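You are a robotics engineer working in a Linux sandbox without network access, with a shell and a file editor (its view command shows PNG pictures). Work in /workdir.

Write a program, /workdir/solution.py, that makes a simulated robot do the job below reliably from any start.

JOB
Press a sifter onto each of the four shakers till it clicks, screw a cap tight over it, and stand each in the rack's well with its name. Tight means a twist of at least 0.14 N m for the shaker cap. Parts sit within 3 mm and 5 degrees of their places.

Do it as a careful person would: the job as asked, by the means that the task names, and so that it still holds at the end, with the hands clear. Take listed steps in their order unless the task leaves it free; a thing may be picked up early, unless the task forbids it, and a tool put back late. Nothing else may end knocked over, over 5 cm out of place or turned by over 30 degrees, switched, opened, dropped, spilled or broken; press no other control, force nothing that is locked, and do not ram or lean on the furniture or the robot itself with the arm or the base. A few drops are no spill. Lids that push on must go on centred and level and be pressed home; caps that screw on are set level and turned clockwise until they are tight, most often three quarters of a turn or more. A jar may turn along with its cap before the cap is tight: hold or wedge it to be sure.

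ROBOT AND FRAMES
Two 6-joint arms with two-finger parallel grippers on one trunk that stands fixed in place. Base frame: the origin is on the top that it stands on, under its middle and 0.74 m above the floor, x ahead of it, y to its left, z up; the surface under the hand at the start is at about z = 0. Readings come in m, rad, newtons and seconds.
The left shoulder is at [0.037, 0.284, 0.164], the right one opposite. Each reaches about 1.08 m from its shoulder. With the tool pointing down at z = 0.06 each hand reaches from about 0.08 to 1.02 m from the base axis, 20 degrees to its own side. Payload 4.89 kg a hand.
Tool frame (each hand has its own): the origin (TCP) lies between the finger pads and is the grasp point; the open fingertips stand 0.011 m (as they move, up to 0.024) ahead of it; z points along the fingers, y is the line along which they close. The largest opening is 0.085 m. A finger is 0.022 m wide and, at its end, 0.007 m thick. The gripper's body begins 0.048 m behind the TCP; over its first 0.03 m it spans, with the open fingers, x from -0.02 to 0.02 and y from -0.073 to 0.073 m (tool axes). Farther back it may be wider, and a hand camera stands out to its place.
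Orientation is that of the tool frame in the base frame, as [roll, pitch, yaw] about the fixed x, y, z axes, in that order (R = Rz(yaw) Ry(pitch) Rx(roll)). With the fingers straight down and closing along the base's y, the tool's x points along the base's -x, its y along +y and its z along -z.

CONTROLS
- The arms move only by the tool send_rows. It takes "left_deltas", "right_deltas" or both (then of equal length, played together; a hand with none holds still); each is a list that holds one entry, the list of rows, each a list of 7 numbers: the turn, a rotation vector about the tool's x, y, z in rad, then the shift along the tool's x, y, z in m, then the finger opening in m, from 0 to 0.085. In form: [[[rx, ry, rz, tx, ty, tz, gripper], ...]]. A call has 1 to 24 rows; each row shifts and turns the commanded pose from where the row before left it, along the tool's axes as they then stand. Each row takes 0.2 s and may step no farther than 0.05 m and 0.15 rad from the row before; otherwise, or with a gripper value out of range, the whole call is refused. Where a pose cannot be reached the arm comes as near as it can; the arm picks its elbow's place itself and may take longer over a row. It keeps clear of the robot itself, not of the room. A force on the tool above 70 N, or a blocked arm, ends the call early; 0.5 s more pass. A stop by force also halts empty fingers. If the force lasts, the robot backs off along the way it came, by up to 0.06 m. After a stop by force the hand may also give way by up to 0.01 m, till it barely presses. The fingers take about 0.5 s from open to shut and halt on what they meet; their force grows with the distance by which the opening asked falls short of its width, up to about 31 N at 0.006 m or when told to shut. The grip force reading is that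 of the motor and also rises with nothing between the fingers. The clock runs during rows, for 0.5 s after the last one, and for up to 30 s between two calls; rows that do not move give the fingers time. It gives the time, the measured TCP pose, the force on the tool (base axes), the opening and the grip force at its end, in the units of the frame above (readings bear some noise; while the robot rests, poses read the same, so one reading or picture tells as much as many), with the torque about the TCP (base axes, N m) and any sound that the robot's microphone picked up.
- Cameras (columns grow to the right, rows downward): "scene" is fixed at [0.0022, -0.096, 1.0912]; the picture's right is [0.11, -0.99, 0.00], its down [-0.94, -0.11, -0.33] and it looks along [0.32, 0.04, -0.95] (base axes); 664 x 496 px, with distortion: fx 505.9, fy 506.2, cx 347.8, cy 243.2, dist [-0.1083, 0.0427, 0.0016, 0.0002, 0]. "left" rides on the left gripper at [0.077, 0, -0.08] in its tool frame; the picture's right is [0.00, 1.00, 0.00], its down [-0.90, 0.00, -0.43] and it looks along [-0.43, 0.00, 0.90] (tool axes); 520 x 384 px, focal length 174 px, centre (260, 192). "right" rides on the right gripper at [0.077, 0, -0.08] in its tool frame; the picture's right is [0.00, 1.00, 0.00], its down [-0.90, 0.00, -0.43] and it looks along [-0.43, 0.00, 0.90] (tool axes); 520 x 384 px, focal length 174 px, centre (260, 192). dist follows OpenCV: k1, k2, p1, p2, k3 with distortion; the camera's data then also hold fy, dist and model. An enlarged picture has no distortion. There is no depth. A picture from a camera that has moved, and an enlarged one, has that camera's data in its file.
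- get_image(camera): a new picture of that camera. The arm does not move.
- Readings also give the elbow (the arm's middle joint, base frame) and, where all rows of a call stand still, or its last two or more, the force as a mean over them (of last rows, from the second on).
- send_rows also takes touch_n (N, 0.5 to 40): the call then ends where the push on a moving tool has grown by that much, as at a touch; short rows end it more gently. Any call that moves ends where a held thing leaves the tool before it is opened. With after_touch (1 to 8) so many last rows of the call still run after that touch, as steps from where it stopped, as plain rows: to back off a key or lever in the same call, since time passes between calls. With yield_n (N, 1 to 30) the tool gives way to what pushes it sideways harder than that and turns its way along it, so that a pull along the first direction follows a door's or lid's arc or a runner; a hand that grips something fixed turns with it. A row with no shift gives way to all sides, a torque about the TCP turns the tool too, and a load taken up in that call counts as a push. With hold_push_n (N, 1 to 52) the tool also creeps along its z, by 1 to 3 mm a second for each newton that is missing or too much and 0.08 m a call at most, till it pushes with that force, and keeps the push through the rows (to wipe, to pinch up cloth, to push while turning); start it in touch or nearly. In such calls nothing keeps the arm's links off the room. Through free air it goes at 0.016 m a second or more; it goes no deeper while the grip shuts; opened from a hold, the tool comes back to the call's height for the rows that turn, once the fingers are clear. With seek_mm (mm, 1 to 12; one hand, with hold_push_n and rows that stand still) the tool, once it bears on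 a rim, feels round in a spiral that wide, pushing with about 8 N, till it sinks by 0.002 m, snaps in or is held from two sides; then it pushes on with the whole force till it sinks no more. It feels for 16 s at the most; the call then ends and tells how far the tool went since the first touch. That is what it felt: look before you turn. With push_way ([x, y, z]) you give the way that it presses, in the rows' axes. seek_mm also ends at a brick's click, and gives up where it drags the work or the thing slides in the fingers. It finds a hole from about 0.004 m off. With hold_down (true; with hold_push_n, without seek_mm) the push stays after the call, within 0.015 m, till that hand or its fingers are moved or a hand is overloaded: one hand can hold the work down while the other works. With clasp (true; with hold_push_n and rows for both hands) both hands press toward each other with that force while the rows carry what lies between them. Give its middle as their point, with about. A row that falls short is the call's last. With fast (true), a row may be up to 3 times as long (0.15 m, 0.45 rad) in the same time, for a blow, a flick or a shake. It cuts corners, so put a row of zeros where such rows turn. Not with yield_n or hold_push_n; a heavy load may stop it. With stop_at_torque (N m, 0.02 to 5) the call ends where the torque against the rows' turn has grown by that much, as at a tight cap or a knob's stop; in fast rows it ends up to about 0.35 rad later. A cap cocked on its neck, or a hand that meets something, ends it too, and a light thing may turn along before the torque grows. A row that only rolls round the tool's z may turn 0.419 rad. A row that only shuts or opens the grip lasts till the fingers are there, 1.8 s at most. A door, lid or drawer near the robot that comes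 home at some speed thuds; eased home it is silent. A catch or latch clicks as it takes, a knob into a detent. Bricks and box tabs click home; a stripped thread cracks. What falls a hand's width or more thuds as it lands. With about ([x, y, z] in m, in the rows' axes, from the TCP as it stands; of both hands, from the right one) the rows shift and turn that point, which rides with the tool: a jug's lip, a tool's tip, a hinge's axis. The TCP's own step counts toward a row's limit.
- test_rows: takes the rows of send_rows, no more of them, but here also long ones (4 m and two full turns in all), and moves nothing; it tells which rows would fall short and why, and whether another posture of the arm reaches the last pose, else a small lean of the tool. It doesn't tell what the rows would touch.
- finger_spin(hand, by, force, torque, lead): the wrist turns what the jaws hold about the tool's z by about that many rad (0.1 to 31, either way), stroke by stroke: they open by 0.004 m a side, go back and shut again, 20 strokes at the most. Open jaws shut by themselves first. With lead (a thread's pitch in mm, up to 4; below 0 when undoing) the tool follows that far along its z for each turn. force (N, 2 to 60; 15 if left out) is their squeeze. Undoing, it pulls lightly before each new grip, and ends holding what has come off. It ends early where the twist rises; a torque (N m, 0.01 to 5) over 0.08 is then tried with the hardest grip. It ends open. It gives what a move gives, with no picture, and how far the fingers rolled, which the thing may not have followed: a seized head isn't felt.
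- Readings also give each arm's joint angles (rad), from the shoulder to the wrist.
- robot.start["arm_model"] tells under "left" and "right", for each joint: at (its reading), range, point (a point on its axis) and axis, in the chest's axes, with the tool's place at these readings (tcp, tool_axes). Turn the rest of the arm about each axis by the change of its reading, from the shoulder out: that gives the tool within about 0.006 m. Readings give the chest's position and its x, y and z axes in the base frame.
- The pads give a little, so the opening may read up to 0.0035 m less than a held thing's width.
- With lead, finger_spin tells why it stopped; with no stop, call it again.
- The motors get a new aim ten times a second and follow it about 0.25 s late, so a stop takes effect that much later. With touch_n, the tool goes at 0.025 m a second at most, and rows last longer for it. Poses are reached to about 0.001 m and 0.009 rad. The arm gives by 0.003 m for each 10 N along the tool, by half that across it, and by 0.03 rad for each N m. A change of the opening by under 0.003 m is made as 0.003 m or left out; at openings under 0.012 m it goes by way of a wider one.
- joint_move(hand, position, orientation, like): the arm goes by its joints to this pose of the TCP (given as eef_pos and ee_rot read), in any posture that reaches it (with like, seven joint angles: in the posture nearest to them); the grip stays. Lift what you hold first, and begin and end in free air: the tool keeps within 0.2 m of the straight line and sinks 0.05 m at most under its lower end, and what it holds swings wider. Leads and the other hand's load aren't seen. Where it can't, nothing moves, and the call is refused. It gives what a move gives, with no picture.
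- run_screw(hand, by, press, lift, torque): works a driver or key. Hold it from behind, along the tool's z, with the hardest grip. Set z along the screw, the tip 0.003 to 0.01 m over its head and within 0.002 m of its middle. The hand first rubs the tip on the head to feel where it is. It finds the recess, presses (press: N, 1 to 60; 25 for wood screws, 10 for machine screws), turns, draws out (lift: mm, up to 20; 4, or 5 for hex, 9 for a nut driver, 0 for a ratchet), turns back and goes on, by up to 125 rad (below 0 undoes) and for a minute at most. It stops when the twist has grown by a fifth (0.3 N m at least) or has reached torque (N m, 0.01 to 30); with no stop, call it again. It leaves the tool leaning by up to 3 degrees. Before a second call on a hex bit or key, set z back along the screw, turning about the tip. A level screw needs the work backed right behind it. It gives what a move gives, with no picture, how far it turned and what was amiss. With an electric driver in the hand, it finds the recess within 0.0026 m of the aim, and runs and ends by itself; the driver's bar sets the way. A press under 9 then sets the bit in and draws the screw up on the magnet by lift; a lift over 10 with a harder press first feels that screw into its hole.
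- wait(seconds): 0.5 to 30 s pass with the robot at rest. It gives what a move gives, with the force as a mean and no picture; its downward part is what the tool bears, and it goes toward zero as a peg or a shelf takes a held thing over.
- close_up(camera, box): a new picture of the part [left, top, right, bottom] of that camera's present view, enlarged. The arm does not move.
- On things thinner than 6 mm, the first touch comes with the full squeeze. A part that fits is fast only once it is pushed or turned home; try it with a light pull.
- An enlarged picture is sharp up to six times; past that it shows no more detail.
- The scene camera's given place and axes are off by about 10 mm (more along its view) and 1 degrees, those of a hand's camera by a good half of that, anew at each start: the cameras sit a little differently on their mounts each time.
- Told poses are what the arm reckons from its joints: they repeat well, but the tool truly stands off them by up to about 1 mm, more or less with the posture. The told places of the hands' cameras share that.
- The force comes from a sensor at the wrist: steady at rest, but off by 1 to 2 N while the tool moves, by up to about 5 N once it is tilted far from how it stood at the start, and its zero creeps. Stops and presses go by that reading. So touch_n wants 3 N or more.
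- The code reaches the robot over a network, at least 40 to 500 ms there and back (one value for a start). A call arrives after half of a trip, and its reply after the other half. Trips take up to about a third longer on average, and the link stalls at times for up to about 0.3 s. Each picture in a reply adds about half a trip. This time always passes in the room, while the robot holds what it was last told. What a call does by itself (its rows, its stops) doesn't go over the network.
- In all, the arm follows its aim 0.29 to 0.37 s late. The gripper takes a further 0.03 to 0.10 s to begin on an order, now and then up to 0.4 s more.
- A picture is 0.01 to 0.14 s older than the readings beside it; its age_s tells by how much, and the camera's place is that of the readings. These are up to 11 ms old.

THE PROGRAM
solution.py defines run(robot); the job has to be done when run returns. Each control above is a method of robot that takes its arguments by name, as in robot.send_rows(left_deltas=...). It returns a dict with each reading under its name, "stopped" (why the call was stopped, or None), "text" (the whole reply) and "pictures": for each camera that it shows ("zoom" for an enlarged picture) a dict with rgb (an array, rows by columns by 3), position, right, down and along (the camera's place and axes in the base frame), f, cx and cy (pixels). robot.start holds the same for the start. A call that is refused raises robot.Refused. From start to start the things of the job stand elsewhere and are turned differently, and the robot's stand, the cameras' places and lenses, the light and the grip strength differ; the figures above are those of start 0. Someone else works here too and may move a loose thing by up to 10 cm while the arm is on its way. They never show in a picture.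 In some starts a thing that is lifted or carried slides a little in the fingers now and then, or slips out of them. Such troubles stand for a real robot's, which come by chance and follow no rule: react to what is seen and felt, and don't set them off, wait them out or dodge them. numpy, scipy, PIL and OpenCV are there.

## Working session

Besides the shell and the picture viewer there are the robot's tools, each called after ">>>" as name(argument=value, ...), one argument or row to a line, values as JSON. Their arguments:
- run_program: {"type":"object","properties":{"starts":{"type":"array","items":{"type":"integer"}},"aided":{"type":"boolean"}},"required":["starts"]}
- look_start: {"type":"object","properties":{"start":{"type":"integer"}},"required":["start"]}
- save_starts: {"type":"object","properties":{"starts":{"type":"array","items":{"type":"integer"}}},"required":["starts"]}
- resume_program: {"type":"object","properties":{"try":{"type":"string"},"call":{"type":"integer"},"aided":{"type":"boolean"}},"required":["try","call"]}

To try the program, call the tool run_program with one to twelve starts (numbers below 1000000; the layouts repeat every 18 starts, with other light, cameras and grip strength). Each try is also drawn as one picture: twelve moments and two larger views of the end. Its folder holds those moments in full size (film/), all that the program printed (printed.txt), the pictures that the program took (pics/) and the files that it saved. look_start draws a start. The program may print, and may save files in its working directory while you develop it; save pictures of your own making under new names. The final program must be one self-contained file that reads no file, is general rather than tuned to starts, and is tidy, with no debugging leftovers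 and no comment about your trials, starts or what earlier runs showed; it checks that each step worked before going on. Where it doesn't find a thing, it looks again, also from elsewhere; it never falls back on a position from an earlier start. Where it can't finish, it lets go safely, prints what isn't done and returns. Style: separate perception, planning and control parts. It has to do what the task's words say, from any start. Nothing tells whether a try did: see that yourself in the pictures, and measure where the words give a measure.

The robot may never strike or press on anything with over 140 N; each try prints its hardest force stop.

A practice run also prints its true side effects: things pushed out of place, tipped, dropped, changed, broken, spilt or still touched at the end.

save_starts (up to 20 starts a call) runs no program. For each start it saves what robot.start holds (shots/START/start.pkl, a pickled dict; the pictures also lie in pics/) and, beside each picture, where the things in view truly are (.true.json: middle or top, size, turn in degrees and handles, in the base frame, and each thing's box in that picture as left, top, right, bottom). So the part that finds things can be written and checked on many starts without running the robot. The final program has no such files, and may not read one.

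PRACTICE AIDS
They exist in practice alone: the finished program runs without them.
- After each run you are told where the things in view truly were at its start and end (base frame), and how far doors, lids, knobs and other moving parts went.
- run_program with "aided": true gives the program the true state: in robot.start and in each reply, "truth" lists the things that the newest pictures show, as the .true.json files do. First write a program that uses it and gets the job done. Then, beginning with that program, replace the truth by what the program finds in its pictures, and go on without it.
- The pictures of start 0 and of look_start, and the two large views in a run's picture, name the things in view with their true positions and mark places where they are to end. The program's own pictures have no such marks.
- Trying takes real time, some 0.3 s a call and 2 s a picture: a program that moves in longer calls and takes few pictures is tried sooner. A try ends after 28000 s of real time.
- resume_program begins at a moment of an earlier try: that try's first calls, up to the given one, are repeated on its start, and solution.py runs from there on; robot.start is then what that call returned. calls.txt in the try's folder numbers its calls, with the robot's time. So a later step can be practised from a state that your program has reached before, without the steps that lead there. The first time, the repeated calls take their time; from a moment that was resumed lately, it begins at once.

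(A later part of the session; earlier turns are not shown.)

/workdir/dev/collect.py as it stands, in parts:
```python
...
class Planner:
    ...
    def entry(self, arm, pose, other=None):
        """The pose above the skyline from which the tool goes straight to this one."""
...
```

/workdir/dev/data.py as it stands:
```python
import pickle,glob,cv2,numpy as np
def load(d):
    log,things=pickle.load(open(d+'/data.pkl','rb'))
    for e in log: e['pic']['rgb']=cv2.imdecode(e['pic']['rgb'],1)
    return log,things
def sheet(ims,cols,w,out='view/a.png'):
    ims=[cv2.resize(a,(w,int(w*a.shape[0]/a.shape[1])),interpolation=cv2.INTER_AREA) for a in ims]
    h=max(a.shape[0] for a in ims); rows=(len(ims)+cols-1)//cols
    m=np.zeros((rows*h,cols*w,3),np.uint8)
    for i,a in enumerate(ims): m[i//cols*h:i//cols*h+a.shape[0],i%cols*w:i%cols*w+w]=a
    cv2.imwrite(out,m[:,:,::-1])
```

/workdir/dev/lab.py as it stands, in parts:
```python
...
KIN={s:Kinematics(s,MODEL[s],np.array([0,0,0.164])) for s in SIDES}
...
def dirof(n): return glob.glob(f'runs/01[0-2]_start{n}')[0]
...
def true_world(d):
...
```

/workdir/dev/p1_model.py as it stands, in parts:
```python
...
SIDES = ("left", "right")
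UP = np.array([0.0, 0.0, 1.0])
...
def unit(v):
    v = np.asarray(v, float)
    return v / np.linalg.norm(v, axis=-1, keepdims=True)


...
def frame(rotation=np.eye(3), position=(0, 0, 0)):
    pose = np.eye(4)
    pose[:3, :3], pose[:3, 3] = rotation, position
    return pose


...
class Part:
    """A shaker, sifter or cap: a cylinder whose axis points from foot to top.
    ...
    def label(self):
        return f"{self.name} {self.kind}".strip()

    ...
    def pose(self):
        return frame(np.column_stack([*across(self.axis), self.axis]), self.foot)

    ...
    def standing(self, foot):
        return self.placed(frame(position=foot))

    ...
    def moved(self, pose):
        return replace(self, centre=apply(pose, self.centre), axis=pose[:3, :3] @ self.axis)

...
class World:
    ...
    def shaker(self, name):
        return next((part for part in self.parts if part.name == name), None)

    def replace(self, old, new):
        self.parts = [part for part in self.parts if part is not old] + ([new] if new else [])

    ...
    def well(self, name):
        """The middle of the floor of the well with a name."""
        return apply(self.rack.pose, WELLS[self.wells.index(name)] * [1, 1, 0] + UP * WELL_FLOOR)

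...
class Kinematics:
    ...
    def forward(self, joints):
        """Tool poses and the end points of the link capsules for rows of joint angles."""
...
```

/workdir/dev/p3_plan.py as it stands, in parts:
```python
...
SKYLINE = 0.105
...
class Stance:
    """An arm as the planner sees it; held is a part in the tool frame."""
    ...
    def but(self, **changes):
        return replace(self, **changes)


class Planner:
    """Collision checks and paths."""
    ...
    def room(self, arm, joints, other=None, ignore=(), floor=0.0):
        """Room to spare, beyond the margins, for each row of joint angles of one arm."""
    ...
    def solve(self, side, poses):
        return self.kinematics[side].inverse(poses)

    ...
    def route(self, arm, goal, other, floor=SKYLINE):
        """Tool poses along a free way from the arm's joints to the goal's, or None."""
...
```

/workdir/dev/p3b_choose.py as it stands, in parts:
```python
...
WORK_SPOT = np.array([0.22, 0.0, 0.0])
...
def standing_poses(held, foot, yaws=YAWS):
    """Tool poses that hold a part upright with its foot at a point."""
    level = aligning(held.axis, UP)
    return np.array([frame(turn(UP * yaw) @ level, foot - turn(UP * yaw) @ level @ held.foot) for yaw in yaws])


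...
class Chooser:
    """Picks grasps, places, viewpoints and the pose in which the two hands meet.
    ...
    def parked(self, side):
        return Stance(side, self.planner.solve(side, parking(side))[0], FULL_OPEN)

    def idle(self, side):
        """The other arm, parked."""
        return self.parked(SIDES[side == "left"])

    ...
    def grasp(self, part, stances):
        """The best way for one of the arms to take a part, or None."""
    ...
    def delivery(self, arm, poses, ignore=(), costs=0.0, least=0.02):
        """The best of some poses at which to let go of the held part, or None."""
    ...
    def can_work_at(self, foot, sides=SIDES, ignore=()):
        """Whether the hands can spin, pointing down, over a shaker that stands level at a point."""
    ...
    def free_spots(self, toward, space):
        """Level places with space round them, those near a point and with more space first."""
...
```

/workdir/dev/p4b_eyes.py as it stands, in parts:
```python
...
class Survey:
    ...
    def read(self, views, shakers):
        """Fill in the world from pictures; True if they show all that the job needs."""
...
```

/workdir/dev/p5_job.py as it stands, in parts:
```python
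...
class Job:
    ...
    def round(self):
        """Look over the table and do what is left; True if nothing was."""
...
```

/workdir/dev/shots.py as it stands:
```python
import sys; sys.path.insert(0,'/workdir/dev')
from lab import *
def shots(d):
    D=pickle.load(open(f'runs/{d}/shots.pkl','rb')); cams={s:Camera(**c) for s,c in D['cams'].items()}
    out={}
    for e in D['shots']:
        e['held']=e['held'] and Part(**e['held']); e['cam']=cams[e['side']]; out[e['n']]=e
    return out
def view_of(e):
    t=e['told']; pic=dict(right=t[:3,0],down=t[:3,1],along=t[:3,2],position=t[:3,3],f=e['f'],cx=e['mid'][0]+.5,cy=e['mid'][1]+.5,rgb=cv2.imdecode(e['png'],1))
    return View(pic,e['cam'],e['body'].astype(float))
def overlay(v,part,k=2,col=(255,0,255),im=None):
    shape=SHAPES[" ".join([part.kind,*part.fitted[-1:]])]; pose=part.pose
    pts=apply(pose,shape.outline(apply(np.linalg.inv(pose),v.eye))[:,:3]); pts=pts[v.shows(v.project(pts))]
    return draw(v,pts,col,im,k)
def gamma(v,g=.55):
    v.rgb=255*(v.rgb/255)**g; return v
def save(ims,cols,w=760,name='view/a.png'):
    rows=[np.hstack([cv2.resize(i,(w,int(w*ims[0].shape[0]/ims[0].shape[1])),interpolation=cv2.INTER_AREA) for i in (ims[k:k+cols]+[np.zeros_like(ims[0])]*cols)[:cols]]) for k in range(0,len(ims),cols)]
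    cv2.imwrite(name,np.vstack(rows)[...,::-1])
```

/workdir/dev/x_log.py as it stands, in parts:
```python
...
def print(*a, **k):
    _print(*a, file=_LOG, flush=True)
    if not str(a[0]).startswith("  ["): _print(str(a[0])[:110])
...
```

```bash
cd /workdir && cat > /tmp/a.py <<'E'
import sys; sys.path.insert(0,'/workdir/dev')
from lab import *
W=true_world(dirof(23)); P=Planner(KIN,W); C=Chooser(P); st=[C.parked(s) for s in SIDES]
print([(p.label,p.centre.round(3)) for p in W.parts], W.rack.pose[:2,3], W.rack.pose[:2,1],[ (b.pose[:2,3],b.pose[:2,0]) for b in W.boards], W.leaflet[0].pose[:3,3])
def near(x,y): return min(W.parts,key=lambda p:np.linalg.norm(p.centre[:2]-(x,y)))
for xy in [(.312,-.365),(.179,-.061),(.243,.022),(.305,-.282),(.367,.594),(.439,-.049),(.16,.611)]: W.replace(near(*xy),None)
for n in('garlic','cayenne'): W.replace(None,Part('shaker',np.zeros(3),UP,n,('sifter','cap')).standing(W.well(n)))
p=Part('shaker',np.array([.209,0,.022]),unit([.97,.25,0]),'pepper'); W.replace(None,p)
g=C.grasp(p,st); held=p.moved(np.linalg.inv(g.pose)); print(g.side,g.cost,held.axis,held.centre)
W.replace(p,None)
for space in (.05,.04):
    sp=C.free_spots(WORK_SPOT,space); print(len(sp), [s[:2].round(3).tolist() for s in sp if C.can_work_at(s)])
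for s in SIDES:
  for lean in (.7,.87,1.05,1.2,1.57):
    for sg in (1,-1):
      h=Part('shaker',np.array([0,0,.01]),np.array([sg*math.sin(lean),0,-math.cos(lean)]),'pepper'); arm=C.parked(s).but(held=h,gap=.044)
      sp=C.free_spots(WORK_SPOT,.05)[::7]; t=time.time()
      ok=[s_[:2].round(2).tolist() for s_ in sp if C.delivery(arm,standing_poses(h,s_))]
      print(s,lean,sg,len(ok),'of',len(sp),ok[:4],f'{time.time()-t:.1f}s')
E
python3 /tmp/a.py
```

```text
[('salt shaker', array([ 0.148, -0.183,  0.022])), ('pepper shaker', array([0.16 , 0.611, 0.022])), ('garlic shaker', array([ 0.439, -0.05 ,  0.05 ])), ('cayenne shaker', array([0.367, 0.592, 0.05 ])), ('sifter', array([ 0.556, -0.223,  0.014])), ('cap', array([ 0.178, -0.062,  0.012])), ('sifter', array([0.243, 0.021, 0.005])), ('cap', array([0.242, 0.185, 0.012])), ('sifter', array([ 0.312, -0.366,  0.012])), ('cap', array([ 0.304, -0.283,  0.022])), ('sifter', array([0.222, 0.544, 0.015])), ('cap', array([0.211, 0.323, 0.012]))] [0.382 0.144] [0.37460659 0.92718385] [(array([0.34 , 0.471]), array([-0.190809  , -0.98162718])), (array([ 0.377, -0.193]), array([ 0.39073113, -0.92050485]))] [ 0.5619941   0.14       -0.02717318]
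right 1.133322108509689 [-8.67423226e-01 -2.01498439e-17 -4.97571048e-01] [0.      0.      0.00956]
654 [[0.225, 0.0], [0.21, 0.0], [0.225, -0.015], [0.225, 0.015], [0.21, -0.015], [0.21, 0.015], [0.24, 0.0], [0.24, -0.015], [0.195, 0.0], [0.195, -0.015], [0.195, 0.015], [0.225, -0.03], [0.225, 0.03], [0.21, -0.03], [0.21, 0.03], [0.24, -0.03], [0.255, -0.015], [0.195, -0.03], [0.195, 0.03], [0.18, 0.0], [0.18, -0.015], [0.18, 0.015], [0.24, 0.015], [0.225, -0.045], [0.225, 0.045], [0.21, -0.045], [0.255, -0.03], [0.21, 0.045], [0.24, -0.045], [0.18, -0.03], [0.18, 0.03], [0.195, -0.045], [0.195, 0.045], [0.255, -0.045], [0.27, -0.03], [0.225, -0.06], [0.18, -0.045], [0.18, 0.045], [0.225, 0.06], [0.21, -0.06], [0.21, 0.06], [0.165, -0.03], [0.165, 0.03], [0.24, -0.06], [0.195, -0.06], [0.195, 0.06], [0.27, -0.045], [0.255, -0.06], [0.165, -0.045], [0.165, 0.045], [0.255, 0.0], [0.285, -0.03], [0.18, -0.06], [0.18, 0.06], [0.24, 0.03], [0.225, -0.075], [0.225, 0.075], [0.21, 0.075], [0.24, -0.075], [0.27, -0.06], [0.21, -0.075], [0.285, -0.045], [0.195, 0.075], [0.27, -0.015], [0.165, -0.06], [0.165, 0.06], [0.18, 0.075], [0.21, 0.09], [0.3, -0.045], [0.15, -0.06], [0.15, 0.06], [0.165, 0.075], [0.195, -0.075], [0.195, 0.09], [0.225, 0.09], [0.24, 0.045], [0.24, 0.075], [0.165, -0.075], [0.18, -0.075], [0.24, 0.09], [0.15, -0.075], [0.15, 0.075], [0.24, 0.06], [0.315, -0.045], [0.3, -0.03], [0.255, 0.015], [0.285, -0.015], [0.27, 0.0], [0.315, -0.03], [0.255, 0.03], [0.255, 0.09], [0.21, -0.09], [0.3, -0.015], [0.255, 0.075], [0.195, -0.09], [0.255, 0.06], [0.225, 0.105], [0.255, 0.105], [0.24, 0.105], [0.33, -0.03], [0.315, -0.015], [0.285, -0.135], [0.27, 0.105], [0.3, -0.135], [0.33, -0.12], [0.285, -0.15], [0.315, -0.135], [0.345, -0.03], [0.3, -0.15], [0.345, -0.12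], [0.33, -0.135], [0.36, -0.105], [0.285, -0.165], [0.315, -0.15], [0.3, -0.165], [0.345, -0.135], [0.36, -0.12], [0.33, -0.15], [0.375, -0.105], [0.315, -0.165], [0.285, -0.18], [0.39, -0.09], [0.36, -0.135], [0.345, -0.15], [0.375, -0.12], [0.3, -0.18], [0.33, -0.165], [0.27, -0.15], [0.39, -0.105], [0.315, -0.18], [0.36, -0.15], [0.285, -0.195], [0.375, -0.135], [0.405, -0.09], [0.345, -0.165], [0.39, -0.12], [0.3, -0.195], [0.33, -0.18], [0.405, -0.105], [0.375, -0.15], [0.36, -0.165], [0.315, -0.195], [0.39, -0.135], [0.345, -0.18], [0.285, -0.21], [0.27, -0.165], [0.405, -0.12], [0.33, -0.195], [0.3, -0.21], [0.42, -0.105], [0.375, -0.165], [0.39, -0.15], [0.36, -0.18], [0.405, -0.135], [0.315, -0.21], [0.3, 0.27], [0.345, -0.195], [0.42, -0.12], [0.42, -0.09], [0.39, -0.165], [0.33, -0.21], [0.42, 0.0], [0.375, -0.18], [0.405, -0.15], [0.3, -0.225], [0.36, -0.195], [0.42, -0.135], [0.315, 0.27], [0.3, 0.255], [0.315, -0.225], [0.345, -0.21], [0.39, -0.18], [0.405, -0.165], [0.375, -0.195], [0.3, 0.285], [0.42, -0.15], [0.315, 0.285], [0.33, -0.225], [0.315, 0.255], [0.435, 0.015], [0.36, -0.21], [0.3, -0.24], [0.435, 0.03], [0.255, -0.15], [0.435, -0.135], [0.345, -0.225], [0.315, -0.24], [0.405, -0.18], [0.39, -0.195], [0.42, -0.165], [0.315, 0.24], [0.375, -0.21], [0.435, -0.15], [0.33, -0.24], [0.36, -0.225], [0.3, -0.255], [0.315, 0.225], [0.435, 0.045], [0.405, -0.195], [0.42, -0.18], [0.39, -0.21], [0.345, -0.24], [0.435, -0.12], [0.435, -0.165], [0.315, -0.255], [0.375, -0.225], [0.3, 0.24], [0.45, -0.15], [0.315, 0.21], [0.33, -0.255], [0.36, -0.24], [0.42, -0.195], [0.405, -0.21], [0.435, -0.18], [0.3, -0.27], [0.39, -0.225], [0.45, -0.165], [0.3, 0.3], [0.345, -0.255], [0.375, -0.24], [0.315, -0.27], [0.42, -0.21], [0.435, -0.195], [0.36, -0.255], [0.405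, -0.225], [0.33, -0.27], [0.45, -0.18], [0.435, -0.105], [0.39, -0.24], [0.33, 0.285], [0.465, -0.165], [0.3, -0.285], [0.45, -0.135], [0.345, -0.27], [0.375, -0.255], [0.315, -0.285], [0.435, -0.21], [0.42, -0.225], [0.45, -0.195], [0.465, -0.15], [0.33, 0.27], [0.465, -0.18], [0.36, -0.27], [0.33, -0.285], [0.48, -0.165], [0.435, -0.09], [0.3, -0.3], [0.45, -0.21], [0.33, 0.255], [0.435, -0.075], [0.465, -0.195], [0.45, -0.12], [0.465, -0.21], [0.48, -0.15], [0.465, -0.135], [0.48, -0.18], [0.48, -0.195], [0.48, -0.21], [0.495, -0.18], [0.48, -0.225]]
800 [[0.225, 0.0], [0.21, 0.0], [0.225, -0.015], [0.225, 0.015], [0.21, -0.015], [0.21, 0.015], [0.24, 0.0], [0.24, -0.015], [0.195, 0.0], [0.24, 0.015], [0.195, -0.015], [0.195, 0.015], [0.225, -0.03], [0.225, 0.03], [0.21, -0.03], [0.21, 0.03], [0.255, 0.0], [0.24, -0.03], [0.24, 0.03], [0.255, -0.015], [0.195, -0.03], [0.195, 0.03], [0.18, 0.0], [0.18, -0.015], [0.18, 0.015], [0.225, -0.045], [0.225, 0.045], [0.21, -0.045], [0.255, -0.03], [0.21, 0.045], [0.24, -0.045], [0.18, -0.03], [0.18, 0.03], [0.195, -0.045], [0.195, 0.045], [0.27, -0.015], [0.24, 0.045], [0.255, -0.045], [0.27, -0.03], [0.225, -0.06], [0.18, -0.045], [0.18, 0.045], [0.225, 0.06], [0.21, -0.06], [0.21, 0.06], [0.165, -0.03], [0.165, 0.03], [0.24, -0.06], [0.24, 0.06], [0.195, -0.06], [0.195, 0.06], [0.27, -0.045], [0.255, -0.06], [0.255, 0.015], [0.165, -0.045], [0.165, 0.045], [0.285, -0.03], [0.18, -0.06], [0.18, 0.06], [0.225, -0.075], [0.225, 0.075], [0.21, -0.075], [0.21, 0.075], [0.24, -0.075], [0.24, 0.075], [0.27, -0.06], [0.195, -0.075], [0.285, -0.045], [0.195, 0.075], [0.285, -0.015], [0.165, -0.06], [0.165, 0.06], [0.18, -0.075], [0.18, 0.075], [0.3, -0.03], [0.27, 0.0], [0.225, 0.09], [0.21, 0.09], [0.3, -0.045], [0.15, -0.06], [0.15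, 0.06], [0.24, 0.09], [0.165, -0.075], [0.165, 0.075], [0.195, 0.09], [0.315, -0.03], [0.15, -0.075], [0.15, 0.075], [0.255, 0.03], [0.315, -0.045], [0.255, 0.09], [0.21, -0.09], [0.3, -0.015], [0.255, 0.075], [0.255, 0.045], [0.195, -0.09], [0.255, 0.06], [0.225, 0.105], [0.27, 0.015], [0.285, 0.0], [0.255, 0.105], [0.24, 0.105], [0.33, -0.03], [0.315, -0.015], [0.27, 0.105], [0.3, 0.0], [0.27, 0.09], [0.345, -0.03], [0.27, 0.075], [0.27, 0.12], [0.285, -0.135], [0.3, -0.135], [0.27, -0.15], [0.255, 0.12], [0.24, 0.12], [0.33, -0.12], [0.285, -0.15], [0.315, -0.135], [0.285, 0.12], [0.3, -0.15], [0.345, -0.12], [0.33, -0.135], [0.36, -0.105], [0.285, -0.165], [0.315, -0.15], [0.27, -0.165], [0.3, -0.165], [0.345, -0.135], [0.36, -0.12], [0.33, -0.15], [0.285, 0.135], [0.375, -0.105], [0.315, -0.165], [0.285, -0.18], [0.39, -0.09], [0.36, -0.135], [0.345, -0.15], [0.375, -0.12], [0.3, -0.18], [0.42, 0.0], [0.33, -0.165], [0.39, -0.105], [0.315, -0.18], [0.36, -0.15], [0.285, -0.195], [0.375, -0.135], [0.405, -0.09], [0.345, -0.165], [0.39, -0.12], [0.3, -0.195], [0.3, 0.15], [0.33, -0.18], [0.435, 0.015], [0.405, -0.105], [0.435, 0.03], [0.255, -0.15], [0.375, -0.15], [0.36, -0.165], [0.315, -0.195], [0.39, -0.135], [0.3, 0.255], [0.345, -0.18], [0.42, -0.09], [0.315, 0.24], [0.285, -0.21], [0.42, 0.015], [0.405, -0.12], [0.315, 0.255], [0.33, -0.195], [0.3, -0.21], [0.42, -0.105], [0.375, -0.165], [0.39, -0.15], [0.36, -0.18], [0.315, 0.225], [0.435, 0.045], [0.405, -0.135], [0.315, -0.21], [0.3, 0.27], [0.345, -0.195], [0.42, -0.12], [0.3, 0.24], [0.315, 0.27], [0.39, -0.165], [0.33, -0.21], [0.315, 0.21], [0.375, -0.18], [0.405, -0.15], [0.3, -0.225], [0.36, -0.195], [0.42, -0.135], [0.315, -0.225], [0.345, -0.21], [0.315, 0.195], [0.3, 0.285], [0.435, -0.12], [0.39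, -0.18], [0.405, -0.165], [0.375, -0.195], [0.42, -0.15], [0.315, 0.285], [0.33, -0.225], [0.36, -0.21], [0.3, -0.24], [0.435, -0.105], [0.435, -0.135], [0.435, 0.06], [0.33, 0.285], [0.345, -0.225], [0.3, 0.225], [0.315, -0.24], [0.405, -0.18], [0.39, -0.195], [0.42, -0.165], [0.3, 0.3], [0.375, -0.21], [0.435, -0.15], [0.33, 0.27], [0.33, -0.24], [0.36, -0.225], [0.45, -0.135], [0.3, -0.255], [0.435, -0.09], [0.405, -0.195], [0.42, -0.18], [0.39, -0.21], [0.345, -0.24], [0.435, -0.165], [0.315, -0.255], [0.33, 0.255], [0.3, 0.21], [0.435, -0.075], [0.375, -0.225], [0.45, -0.15], [0.33, -0.255], [0.36, -0.24], [0.42, -0.195], [0.405, -0.21], [0.435, -0.18], [0.33, 0.24], [0.3, -0.27], [0.39, -0.225], [0.45, -0.165], [0.345, -0.255], [0.375, -0.24], [0.315, -0.27], [0.465, -0.15], [0.42, -0.21], [0.33, 0.225], [0.435, -0.195], [0.36, -0.255], [0.405, -0.225], [0.33, -0.27], [0.45, -0.12], [0.45, -0.18], [0.39, -0.24], [0.465, -0.165], [0.3, -0.285], [0.345, -0.27], [0.375, -0.255], [0.315, -0.285], [0.48, -0.15], [0.435, -0.21], [0.42, -0.225], [0.45, -0.195], [0.465, -0.18], [0.36, -0.27], [0.33, -0.285], [0.465, -0.135], [0.48, -0.165], [0.3, -0.3], [0.45, -0.21], [0.465, -0.195], [0.48, -0.18], [0.45, -0.105], [0.465, -0.21], [0.345, 0.27], [0.45, -0.09], [0.48, -0.195], [0.465, -0.12], [0.48, -0.21], [0.495, -0.18], [0.48, -0.225], [0.495, -0.195], [0.495, -0.21]]
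left 0.7 1 87 of 94 [[0.23, 0.0], [0.24, -0.01], [0.21, 0.03], [0.18, 0.02]] 4.8s
left 0.7 -1 87 of 94 [[0.23, 0.0], [0.24, -0.01], [0.21, 0.03], [0.18, 0.02]] 4.2s
left 0.87 1 87 of 94 [[0.23, 0.0], [0.24, -0.01], [0.21, 0.03], [0.18, 0.02]] 4.1s
left 0.87 -1 87 of 94 [[0.23, 0.0], [0.24, -0.01], [0.21, 0.03], [0.18, 0.02]] 4.2s
left 1.05 1 86 of 94 [[0.23, 0.0], [0.24, -0.01], [0.21, 0.03], [0.18, 0.02]] 4.5s
left 1.05 -1 23 of 94 [[0.33, -0.12], [0.3, -0.15], [0.32, -0.15], [0.33, -0.15]] 2.1s
left 1.2 1 52 of 94 [[0.23, 0.0], [0.21, 0.03], [0.18, 0.02], [0.24, -0.04]] 3.7s
left 1.2 -1 0 of 94 [] 1.3s
left 1.57 1 0 of 94 [] 0.9s
left 1.57 -1 0 of 94 [] 0.4s
right 0.7 1 85 of 94 [[0.23, 0.0], [0.24, -0.01], [0.21, 0.03], [0.18, 0.02]] 4.6s
right 0.7 -1 86 of 94 [[0.23, 0.0], [0.24, -0.01], [0.21, 0.03], [0.18, 0.02]] 4.1s
right 0.87 1 84 of 94 [[0.23, 0.0], [0.24, -0.01], [0.21, 0.03], [0.18, 0.02]] 4.5s
right 0.87 -1 83 of 94 [[0.23, 0.0], [0.24, -0.01], [0.21, 0.03], [0.18, 0.02]] 3.9s
right 1.05 1 76 of 94 [[0.23, 0.0], [0.24, -0.01], [0.21, 0.03], [0.18, 0.02]] 4.2s
right 1.05 -1 26 of 94 [[0.33, -0.12], [0.3, -0.15], [0.32, -0.15], [0.33, -0.15]] 2.3s
right 1.2 1 65 of 94 [[0.23, 0.0], [0.24, -0.01], [0.21, 0.03], [0.18, 0.02]] 4.1s
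right 1.2 -1 0 of 94 [] 1.3s
right 1.57 1 0 of 94 [] 1.0s
right 1.57 -1 0 of 94 [] 0.3s
```

```bash
cd /workdir && grep -B7 -A3 "no free way" runs/018_start12/log.txt | cut -c1-330
```

```text
  [181 t356] sees cayenne shaker s0.53 [225.6, -15.2, 40.0] shift 0.6 err [-0.4, -0.2, 0.0] tilt 0.0/0
  [182 t356] held sifter s0.45 at [-1.1, -0.0, 19.5] moved [0.5, -0.1, 0.0] lean [-0.0, -0.0] err [0.8, -0.7, -0.5] tilt 0.3/0
  [187 t364] bring [225.6, -15.2, 83.0] left [-0.1, 0.1, -0.1] calls 5 tilt 0.5 W [[0.0, 0.2, 0.4], [-0.02, -0.01, 0.02]]
  [188 t367] touch True sifter foot [225.5, -15.4, 73.0] F [0.4, 0.4, 1.4]
  [193 t373] ! heard: snap
  [195 t375] press True F [0.0, 0.8, 6.4] tcp 96.5
  [197 t378] == start_cap cayenne
Looking again: the right arm has no free way.
  [198 t384] == round
  [224 t408] survey True 16 boards 2 table 0.71 0.63 salW(0.353,0.085) cay(0.226,-0.015) gar(0.474,-0.247) pep(0.243,0.089) cap(0.236,-0.258) cap(0.264,0.381) cap(0.549,0.246) sif(0.300,0.199) sif(0.278,-0.486) cpu 61
  [224 t408] == assemble cayenne shaker
--
  [307 t589] touch True sifter foot [243.8, 88.2, 78.6] F [0.4, 0.1, 0.4]
  [310 t592] held sifter s0.47 at [-0.6, -0.4, 19.3] moved [0.4, 0.3, -0.0] lean [0.4, -0.0] err [0.7, -0.6, -0.7] tilt 0.2/0
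  [312 t595] bring [243.8, 89.1, 83.0] left [-0.3, 0.0, -0.2] calls 2 tilt 0.3 W [[0.3, 0.5, 0.4], [-0.05, 0.04, 0.01]]
  [313 t598] touch True sifter foot [244.0, 88.9, 73.3] F [0.7, 0.7, 1.3]
  [318 t604] ! heard: snap
  [320 t606] press True F [2.0, -1.6, 5.1] tcp 96.3
  [322 t609] == start_cap pepper
Looking again: the right arm has no free way.
  [323 t613] == round
  [349 t637] survey True 16 boards 2 table 0.71 0.63 salW(0.353,0.085) cayW(0.356,-0.107) gar(0.474,-0.247) pep(0.243,0.089) cap(0.236,-0.258) cap(0.269,0.380) sif(0.278,-0.486) cpu 88
  [349 t637] == assemble pepper shaker
```

```bash
cd /workdir && grep -E "^(19[6-9]|32[1-4]) " runs/018_start12/moves.txt | cut -c1-220; cat > /tmp/a.py <<'E'
exec(open('dev/shots.py').read())
exec(open('dev/t_why.py').read().split('d=dirof')[0].split('from lab import *')[1])
import ast
W=true_world(dirof(30)); P=Planner(KIN,W); C=Chooser(P)
print([(p.label[:3],p.centre.round(3).tolist()) for p in W.parts])
L={int(l.split()[0]):l for l in open('runs/018_start12/moves.txt')}
def pose(n):
    a=re.findall(r'\[[^\]]*\]',L[n].split('->')[1]); return frame(Rotation.from_euler('xyz',ast.literal_eval(a[1])).as_matrix(),ast.literal_eval(a[0]))
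print(L[198].split()[2],pose(198).round(2))
def near(x,y): return min(W.parts,key=lambda p:np.linalg.norm(p.centre[:2]-(x,y)))
cap=near(.236,-.258)
st=[C.parked('left'),C.parked('right')]
g=C.grasp(cap,st); print(g.side,g.entry.round(2),P.solve('right',g.entry).round(2))
for n in (197,198):
    s=L[n].split()[2]; print(n,s,P.solve(s,pose(n)).round(2))
E
python3 /tmp/a.py
```

```text
196 376.3 left 1 sum [0.0, 0.0, 0.0, 0.0, 0.0, 0.0] 0.052 {} -> [0.2252, -0.0151, 0.0965] [3.138, 0.002, 2.15] [0.2, 0.0, 0.8] [0.01, 0.02, 0.02] 0.0516
197 377.8 left 4 sum [-0.0, -0.0, -0.0, 0.0017, 0.0001, -0.083] 0.052 {} -> [0.2235, -0.0133, 0.1779] [3.138, 0.002, 2.15] [0.3, 0.2, 0.2] [-0.02, 0.02, 0.0] 0.0516
198 383.8 left 15 sum [0.0028, 0.0037, -0.9916, 0.0131, 0.486, -0.1712] 0.052 {} -> [0.4489, 0.3799, 0.3507] [3.138, -0.002, 3.14] [0.2, -0.4, 0.8] [0.07, 0.0, 0.0] 0.0516
199 386.5 left 1 sum [0.0, 0.0, 0.0, 0.0, 0.0, 0.0] 0.06 {} -> [0.4488, 0.38, 0.3507] [3.136, -0.002, -3.136] [0.5, -0.3, 0.6] [0.03, 0.07, 0.01] 0.0596
321 607.2 left 1 sum [0.0, 0.0, 0.0, 0.0, 0.0, 0.0] 0.052 {} -> [0.2432, 0.0889, 0.0962] [-3.138, -0.007, -2.724] [0.8, 0.6, 0.1] [-0.09, 0.09, 0.0] 0.0524
322 608.7 left 4 sum [-0.0, 0.0, -0.0, 0.0011, -0.0001, -0.0832] 0.052 {} -> [0.2419, 0.0892, 0.1775] [3.14, -0.007, -2.724] [0.5, 0.6, -0.2] [-0.07, 0.05, 0.01] 0.0524
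323 613.0 left 11 sum [-0.0, -0.0066, 0.4176, -0.2557, 0.2242, -0.1742] 0.052 {} -> [0.4495, 0.38, 0.3504] [-3.138, -0.003, 3.141] [-0.2, 0.0, -0.1] [0.03, -0.03, 0.01] 0.0524
324 615.9 left 1 sum [0.0, 0.0, 0.0, 0.0, 0.0, 0.0] 0.06 {} -> [0.4497, 0.3798, 0.3502] [-3.141, -0.004, 3.142] [0.0, 0.3, -0.2] [-0.01, -0.01, 0.02] 0.0604
[('sal', [0.385, -0.486, 0.04]), ('pep', [0.243, 0.089, 0.04]), ('gar', [0.474, -0.246, 0.05]), ('cay', [0.482, 0.383, 0.05]), ('sif', [0.279, -0.486, 0.012]), ('cap', [0.552, -0.357, 0.022]), ('sif', [0.3, 0.199, 0.015]), ('cap', [0.264, 0.382, 0.022]), ('sif', [0.187, -0.088, 0.005]), ('cap', [0.236, -0.258, 0.022]), ('sif', [0.147, 0.102, 0.005]), ('cap', [0.549, 0.246, 0.012])]
left [[-1.    0.   -0.    0.45]
 [ 0.    1.    0.    0.38]
 [ 0.    0.   -1.    0.35]
 [ 0.    0.    0.    1.  ]]
right [[-0.94 -0.26 -0.23  0.26]
 [-0.25  0.97 -0.06 -0.25]
 [ 0.24  0.   -0.97  0.14]
 [ 0.    0.    0.    1.  ]] [[ 0.18 -0.41  2.4   1.75  1.59 -0.08]]
197 left [[ 0.92 -0.02  2.04  2.02  1.57 -0.07]]
198 left [[-0.24 -0.29  1.81  1.51  1.57 -0.25]]
```

```bash
cd /workdir && grep -E "sees cap|seize . cap|seize .* cap" runs/018_start12/log.txt | cut -c1-160; cat >> /tmp/a.py <<'E'
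for xy in [(.385,-.486),(.187,-.088),(.147,.102),(.552,-.357)]: W.replace(near(*xy),None)
W.replace(W.shaker('cayenne'),W.shaker('cayenne').standing(np.array([.226,-.015,0])))
for dx,dy in itertools.product((-.002,0,.002),repeat=2):
    c2=replace(cap,centre=cap.centre+[dx,dy,0]); W.replace(cap,c2); cap=c2
    g=C.grasp(cap,st); q=P.solve(g.side,g.entry)[0]; r=P.route(C.parked(g.side),q,C.idle(g.side))
    print(g.side,round(g.cost,2),g.gap,q.round(2),r is not None,(P.room(C.parked(g.side),q,C.idle(g.side),floor=SKYLINE)*1000).round(1),(P.room(C.parked(g.side).but(gap=g.gap),q,C.idle(g.side),floor=SKYLINE)*1000).round(1))
    cap=replace(cap,centre=cap.centre-[dx,dy,0]); W.replace(c2,cap)
E
python3 /tmp/a.py | tail -9
```

```text
  [94 t176] sees cap s0.52 [551.0, -357.6, 21.5] shift 0.3 err [0.0, -0.6, -0.5] tilt 0.0/0
  [100 t187] seize right cap gap 0.044 gf 43.4 lean 0.01
  [116 t226] seize right cap gap 0.0444 gf 43.4 lean 0.01
  [226 t426] sees cap s0.56 [549.6, 246.5, 11.5] shift 1.1 err [0.6, 0.5, -0.5] tilt 0.0/0
  [232 t438] seize left cap gap 0.0444 gf 43.5 lean 0.00
  [253 t485] seize left cap gap 0.0444 gf 43.7 lean 0.01
  [351 t650] sees cap s0.55 [235.9, -258.1, 21.5] shift 0.3 err [-0.1, -0.1, -0.5] tilt 0.0/0
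  [357 t660] seize right cap gap 0.0444 gf 44.1 lean 0.24
  [368 t680] sees cap s0.51 [225.1, -15.8, 11.5] shift 0.8 err [-0.9, 0.2, -0.5] tilt 0.0/0
  [374 t692] seize right cap gap 0.0444 gf 43.7 lean 0.01
  [394 t735] seize right cap gap 0.0444 gf 43.7 lean 0.00
  [492 t920] sees cap s0.53 [268.5, 380.7, 21.5] shift 0.8 err [-0.5, 0.7, -0.5] tilt 0.0/0
  [498 t931] seize right cap gap 0.0444 gf 44.0 lean 0.00
  [515 t973] seize right cap gap 0.044 gf 44.0 lean 0.01
right 2.71 0.067 [ 0.18 -0.42  2.4   1.75  1.59 -0.08] True [17.3] [11.8]
right 2.71 0.067 [ 0.18 -0.41  2.4   1.75  1.59 -0.08] True [17.3] [11.8]
right 2.72 0.067 [ 0.19 -0.41  2.4   1.75  1.59 -0.07] True [17.3] [11.8]
right 2.71 0.067 [ 0.18 -0.41  2.4   1.75  1.59 -0.08] True [17.3] [11.8]
right 2.72 0.067 [ 0.18 -0.41  2.4   1.75  1.59 -0.08] True [17.3] [11.8]
right 2.72 0.067 [ 0.19 -0.4   2.4   1.76  1.59 -0.07] True [17.3] [11.8]
right 2.71 0.067 [ 0.17 -0.41  2.4   1.75  1.59 -0.08] True [17.3] [11.8]
right 2.72 0.067 [ 0.18 -0.4   2.4   1.76  1.59 -0.08] True [17.3] [11.8]
right 2.72 0.067 [ 0.19 -0.4   2.39  1.76  1.59 -0.07] True [17.3] [11.8]
```

```bash
cd /workdir && python3 - <<'E'
s=open('/tmp/a.py').read().split('for dx,dy')[0]
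s+='''
for xy in [(.264,.382),(.549,.246)]:
  cap=near(*xy)
  for dx,dy in [(0,0),(-.002,0),(.002,0),(0,.002),(0,-.002)]:
    c2=replace(cap,centre=cap.centre+[dx,dy,0]); W.replace(cap,c2)
    st=[Stance('left',P.solve('left',pose(197))[0],.052),C.parked('right')]
    g=C.grasp(c2,st); q=P.solve(g.side,g.entry)[0]; t=time.time(); r=P.route(C.parked(g.side),q,C.idle(g.side))
    print(g.side,round(g.cost,2),g.gap,q.round(2),r is not None,(P.room(C.parked(g.side),q,C.idle(g.side),floor=SKYLINE)*1000).round(1),(P.room(C.parked(g.side).but(gap=g.gap),q,C.idle(g.side),floor=SKYLINE)*1000).round(1),round(time.time()-t,1))
    W.replace(c2,cap)
'''
open('/tmp/b.py','w').write(s)
E
python3 /tmp/b.py | tail -10
```

```text
right 1.04 0.067 [ 1.16  0.88  0.83  1.71  1.57 -0.15] False [18.3] [14.1] 2.0
right 1.04 0.067 [ 1.16  0.88  0.83  1.71  1.57 -0.15] False [19.6] [14.1] 1.6
right 1.04 0.067 [ 1.16  0.89  0.83  1.71  1.57 -0.15] False [16.5] [14.1] 1.6
right 1.04 0.067 [ 1.16  0.89  0.82  1.71  1.57 -0.15] False [18.4] [14.1] 1.8
right 1.03 0.067 [ 1.16  0.88  0.84  1.72  1.57 -0.15] False [18.3] [14.1] 1.8
left 1.12 0.067 [0.08 0.14 1.94 2.09 1.57 1.39] True [2.5] [6.7] 0.0
left 1.11 0.067 [ 0.08  0.17  1.98  2.14  1.57 -1.49] True [12.8] [7.1] 0.0
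left 1.12 0.067 [0.08 0.15 1.94 2.09 1.57 1.39] True [1.9] [5.9] 0.0
left 1.12 0.067 [0.08 0.17 1.97 2.14 1.57 1.39] True [2.8] [5.6] 0.0
left 1.13 0.067 [0.08 0.17 1.97 2.14 1.57 1.66] True [12.8] [7.1] 0.0
```

```bash
cd /workdir && python3 - <<'E'
s=open('/tmp/a.py').read().split('for dx,dy')[0]
s=s.replace("import ast","import ast\nexec(src.replace('len(checked) < 150','len(checked) < 3000').replace('return kinematics.forward(np.vstack([checked','print(len(checked),len(nodes),kinematics.forward(nodes[chain])[0][:,:3,3].round(2).tolist()); return kinematics.forward(np.vstack([checked'))")
s+='''
cap=near(.264,.382)
g=C.grasp(cap,[C.parked('right')]); q=P.solve(g.side,g.entry)[0]; t=time.time(); r=P.route(C.parked(g.side),q,C.idle(g.side)); print(r is not None,time.time()-t)
'''
open('/tmp/b.py','w').write(s)
E
python3 /tmp/b.py | tail -2
```

```text
183 116 [[0.45, -0.38, 0.35], [0.11, 0.02, 0.44], [0.26, 0.38, 0.14]]
True 2.4373812675476074
```

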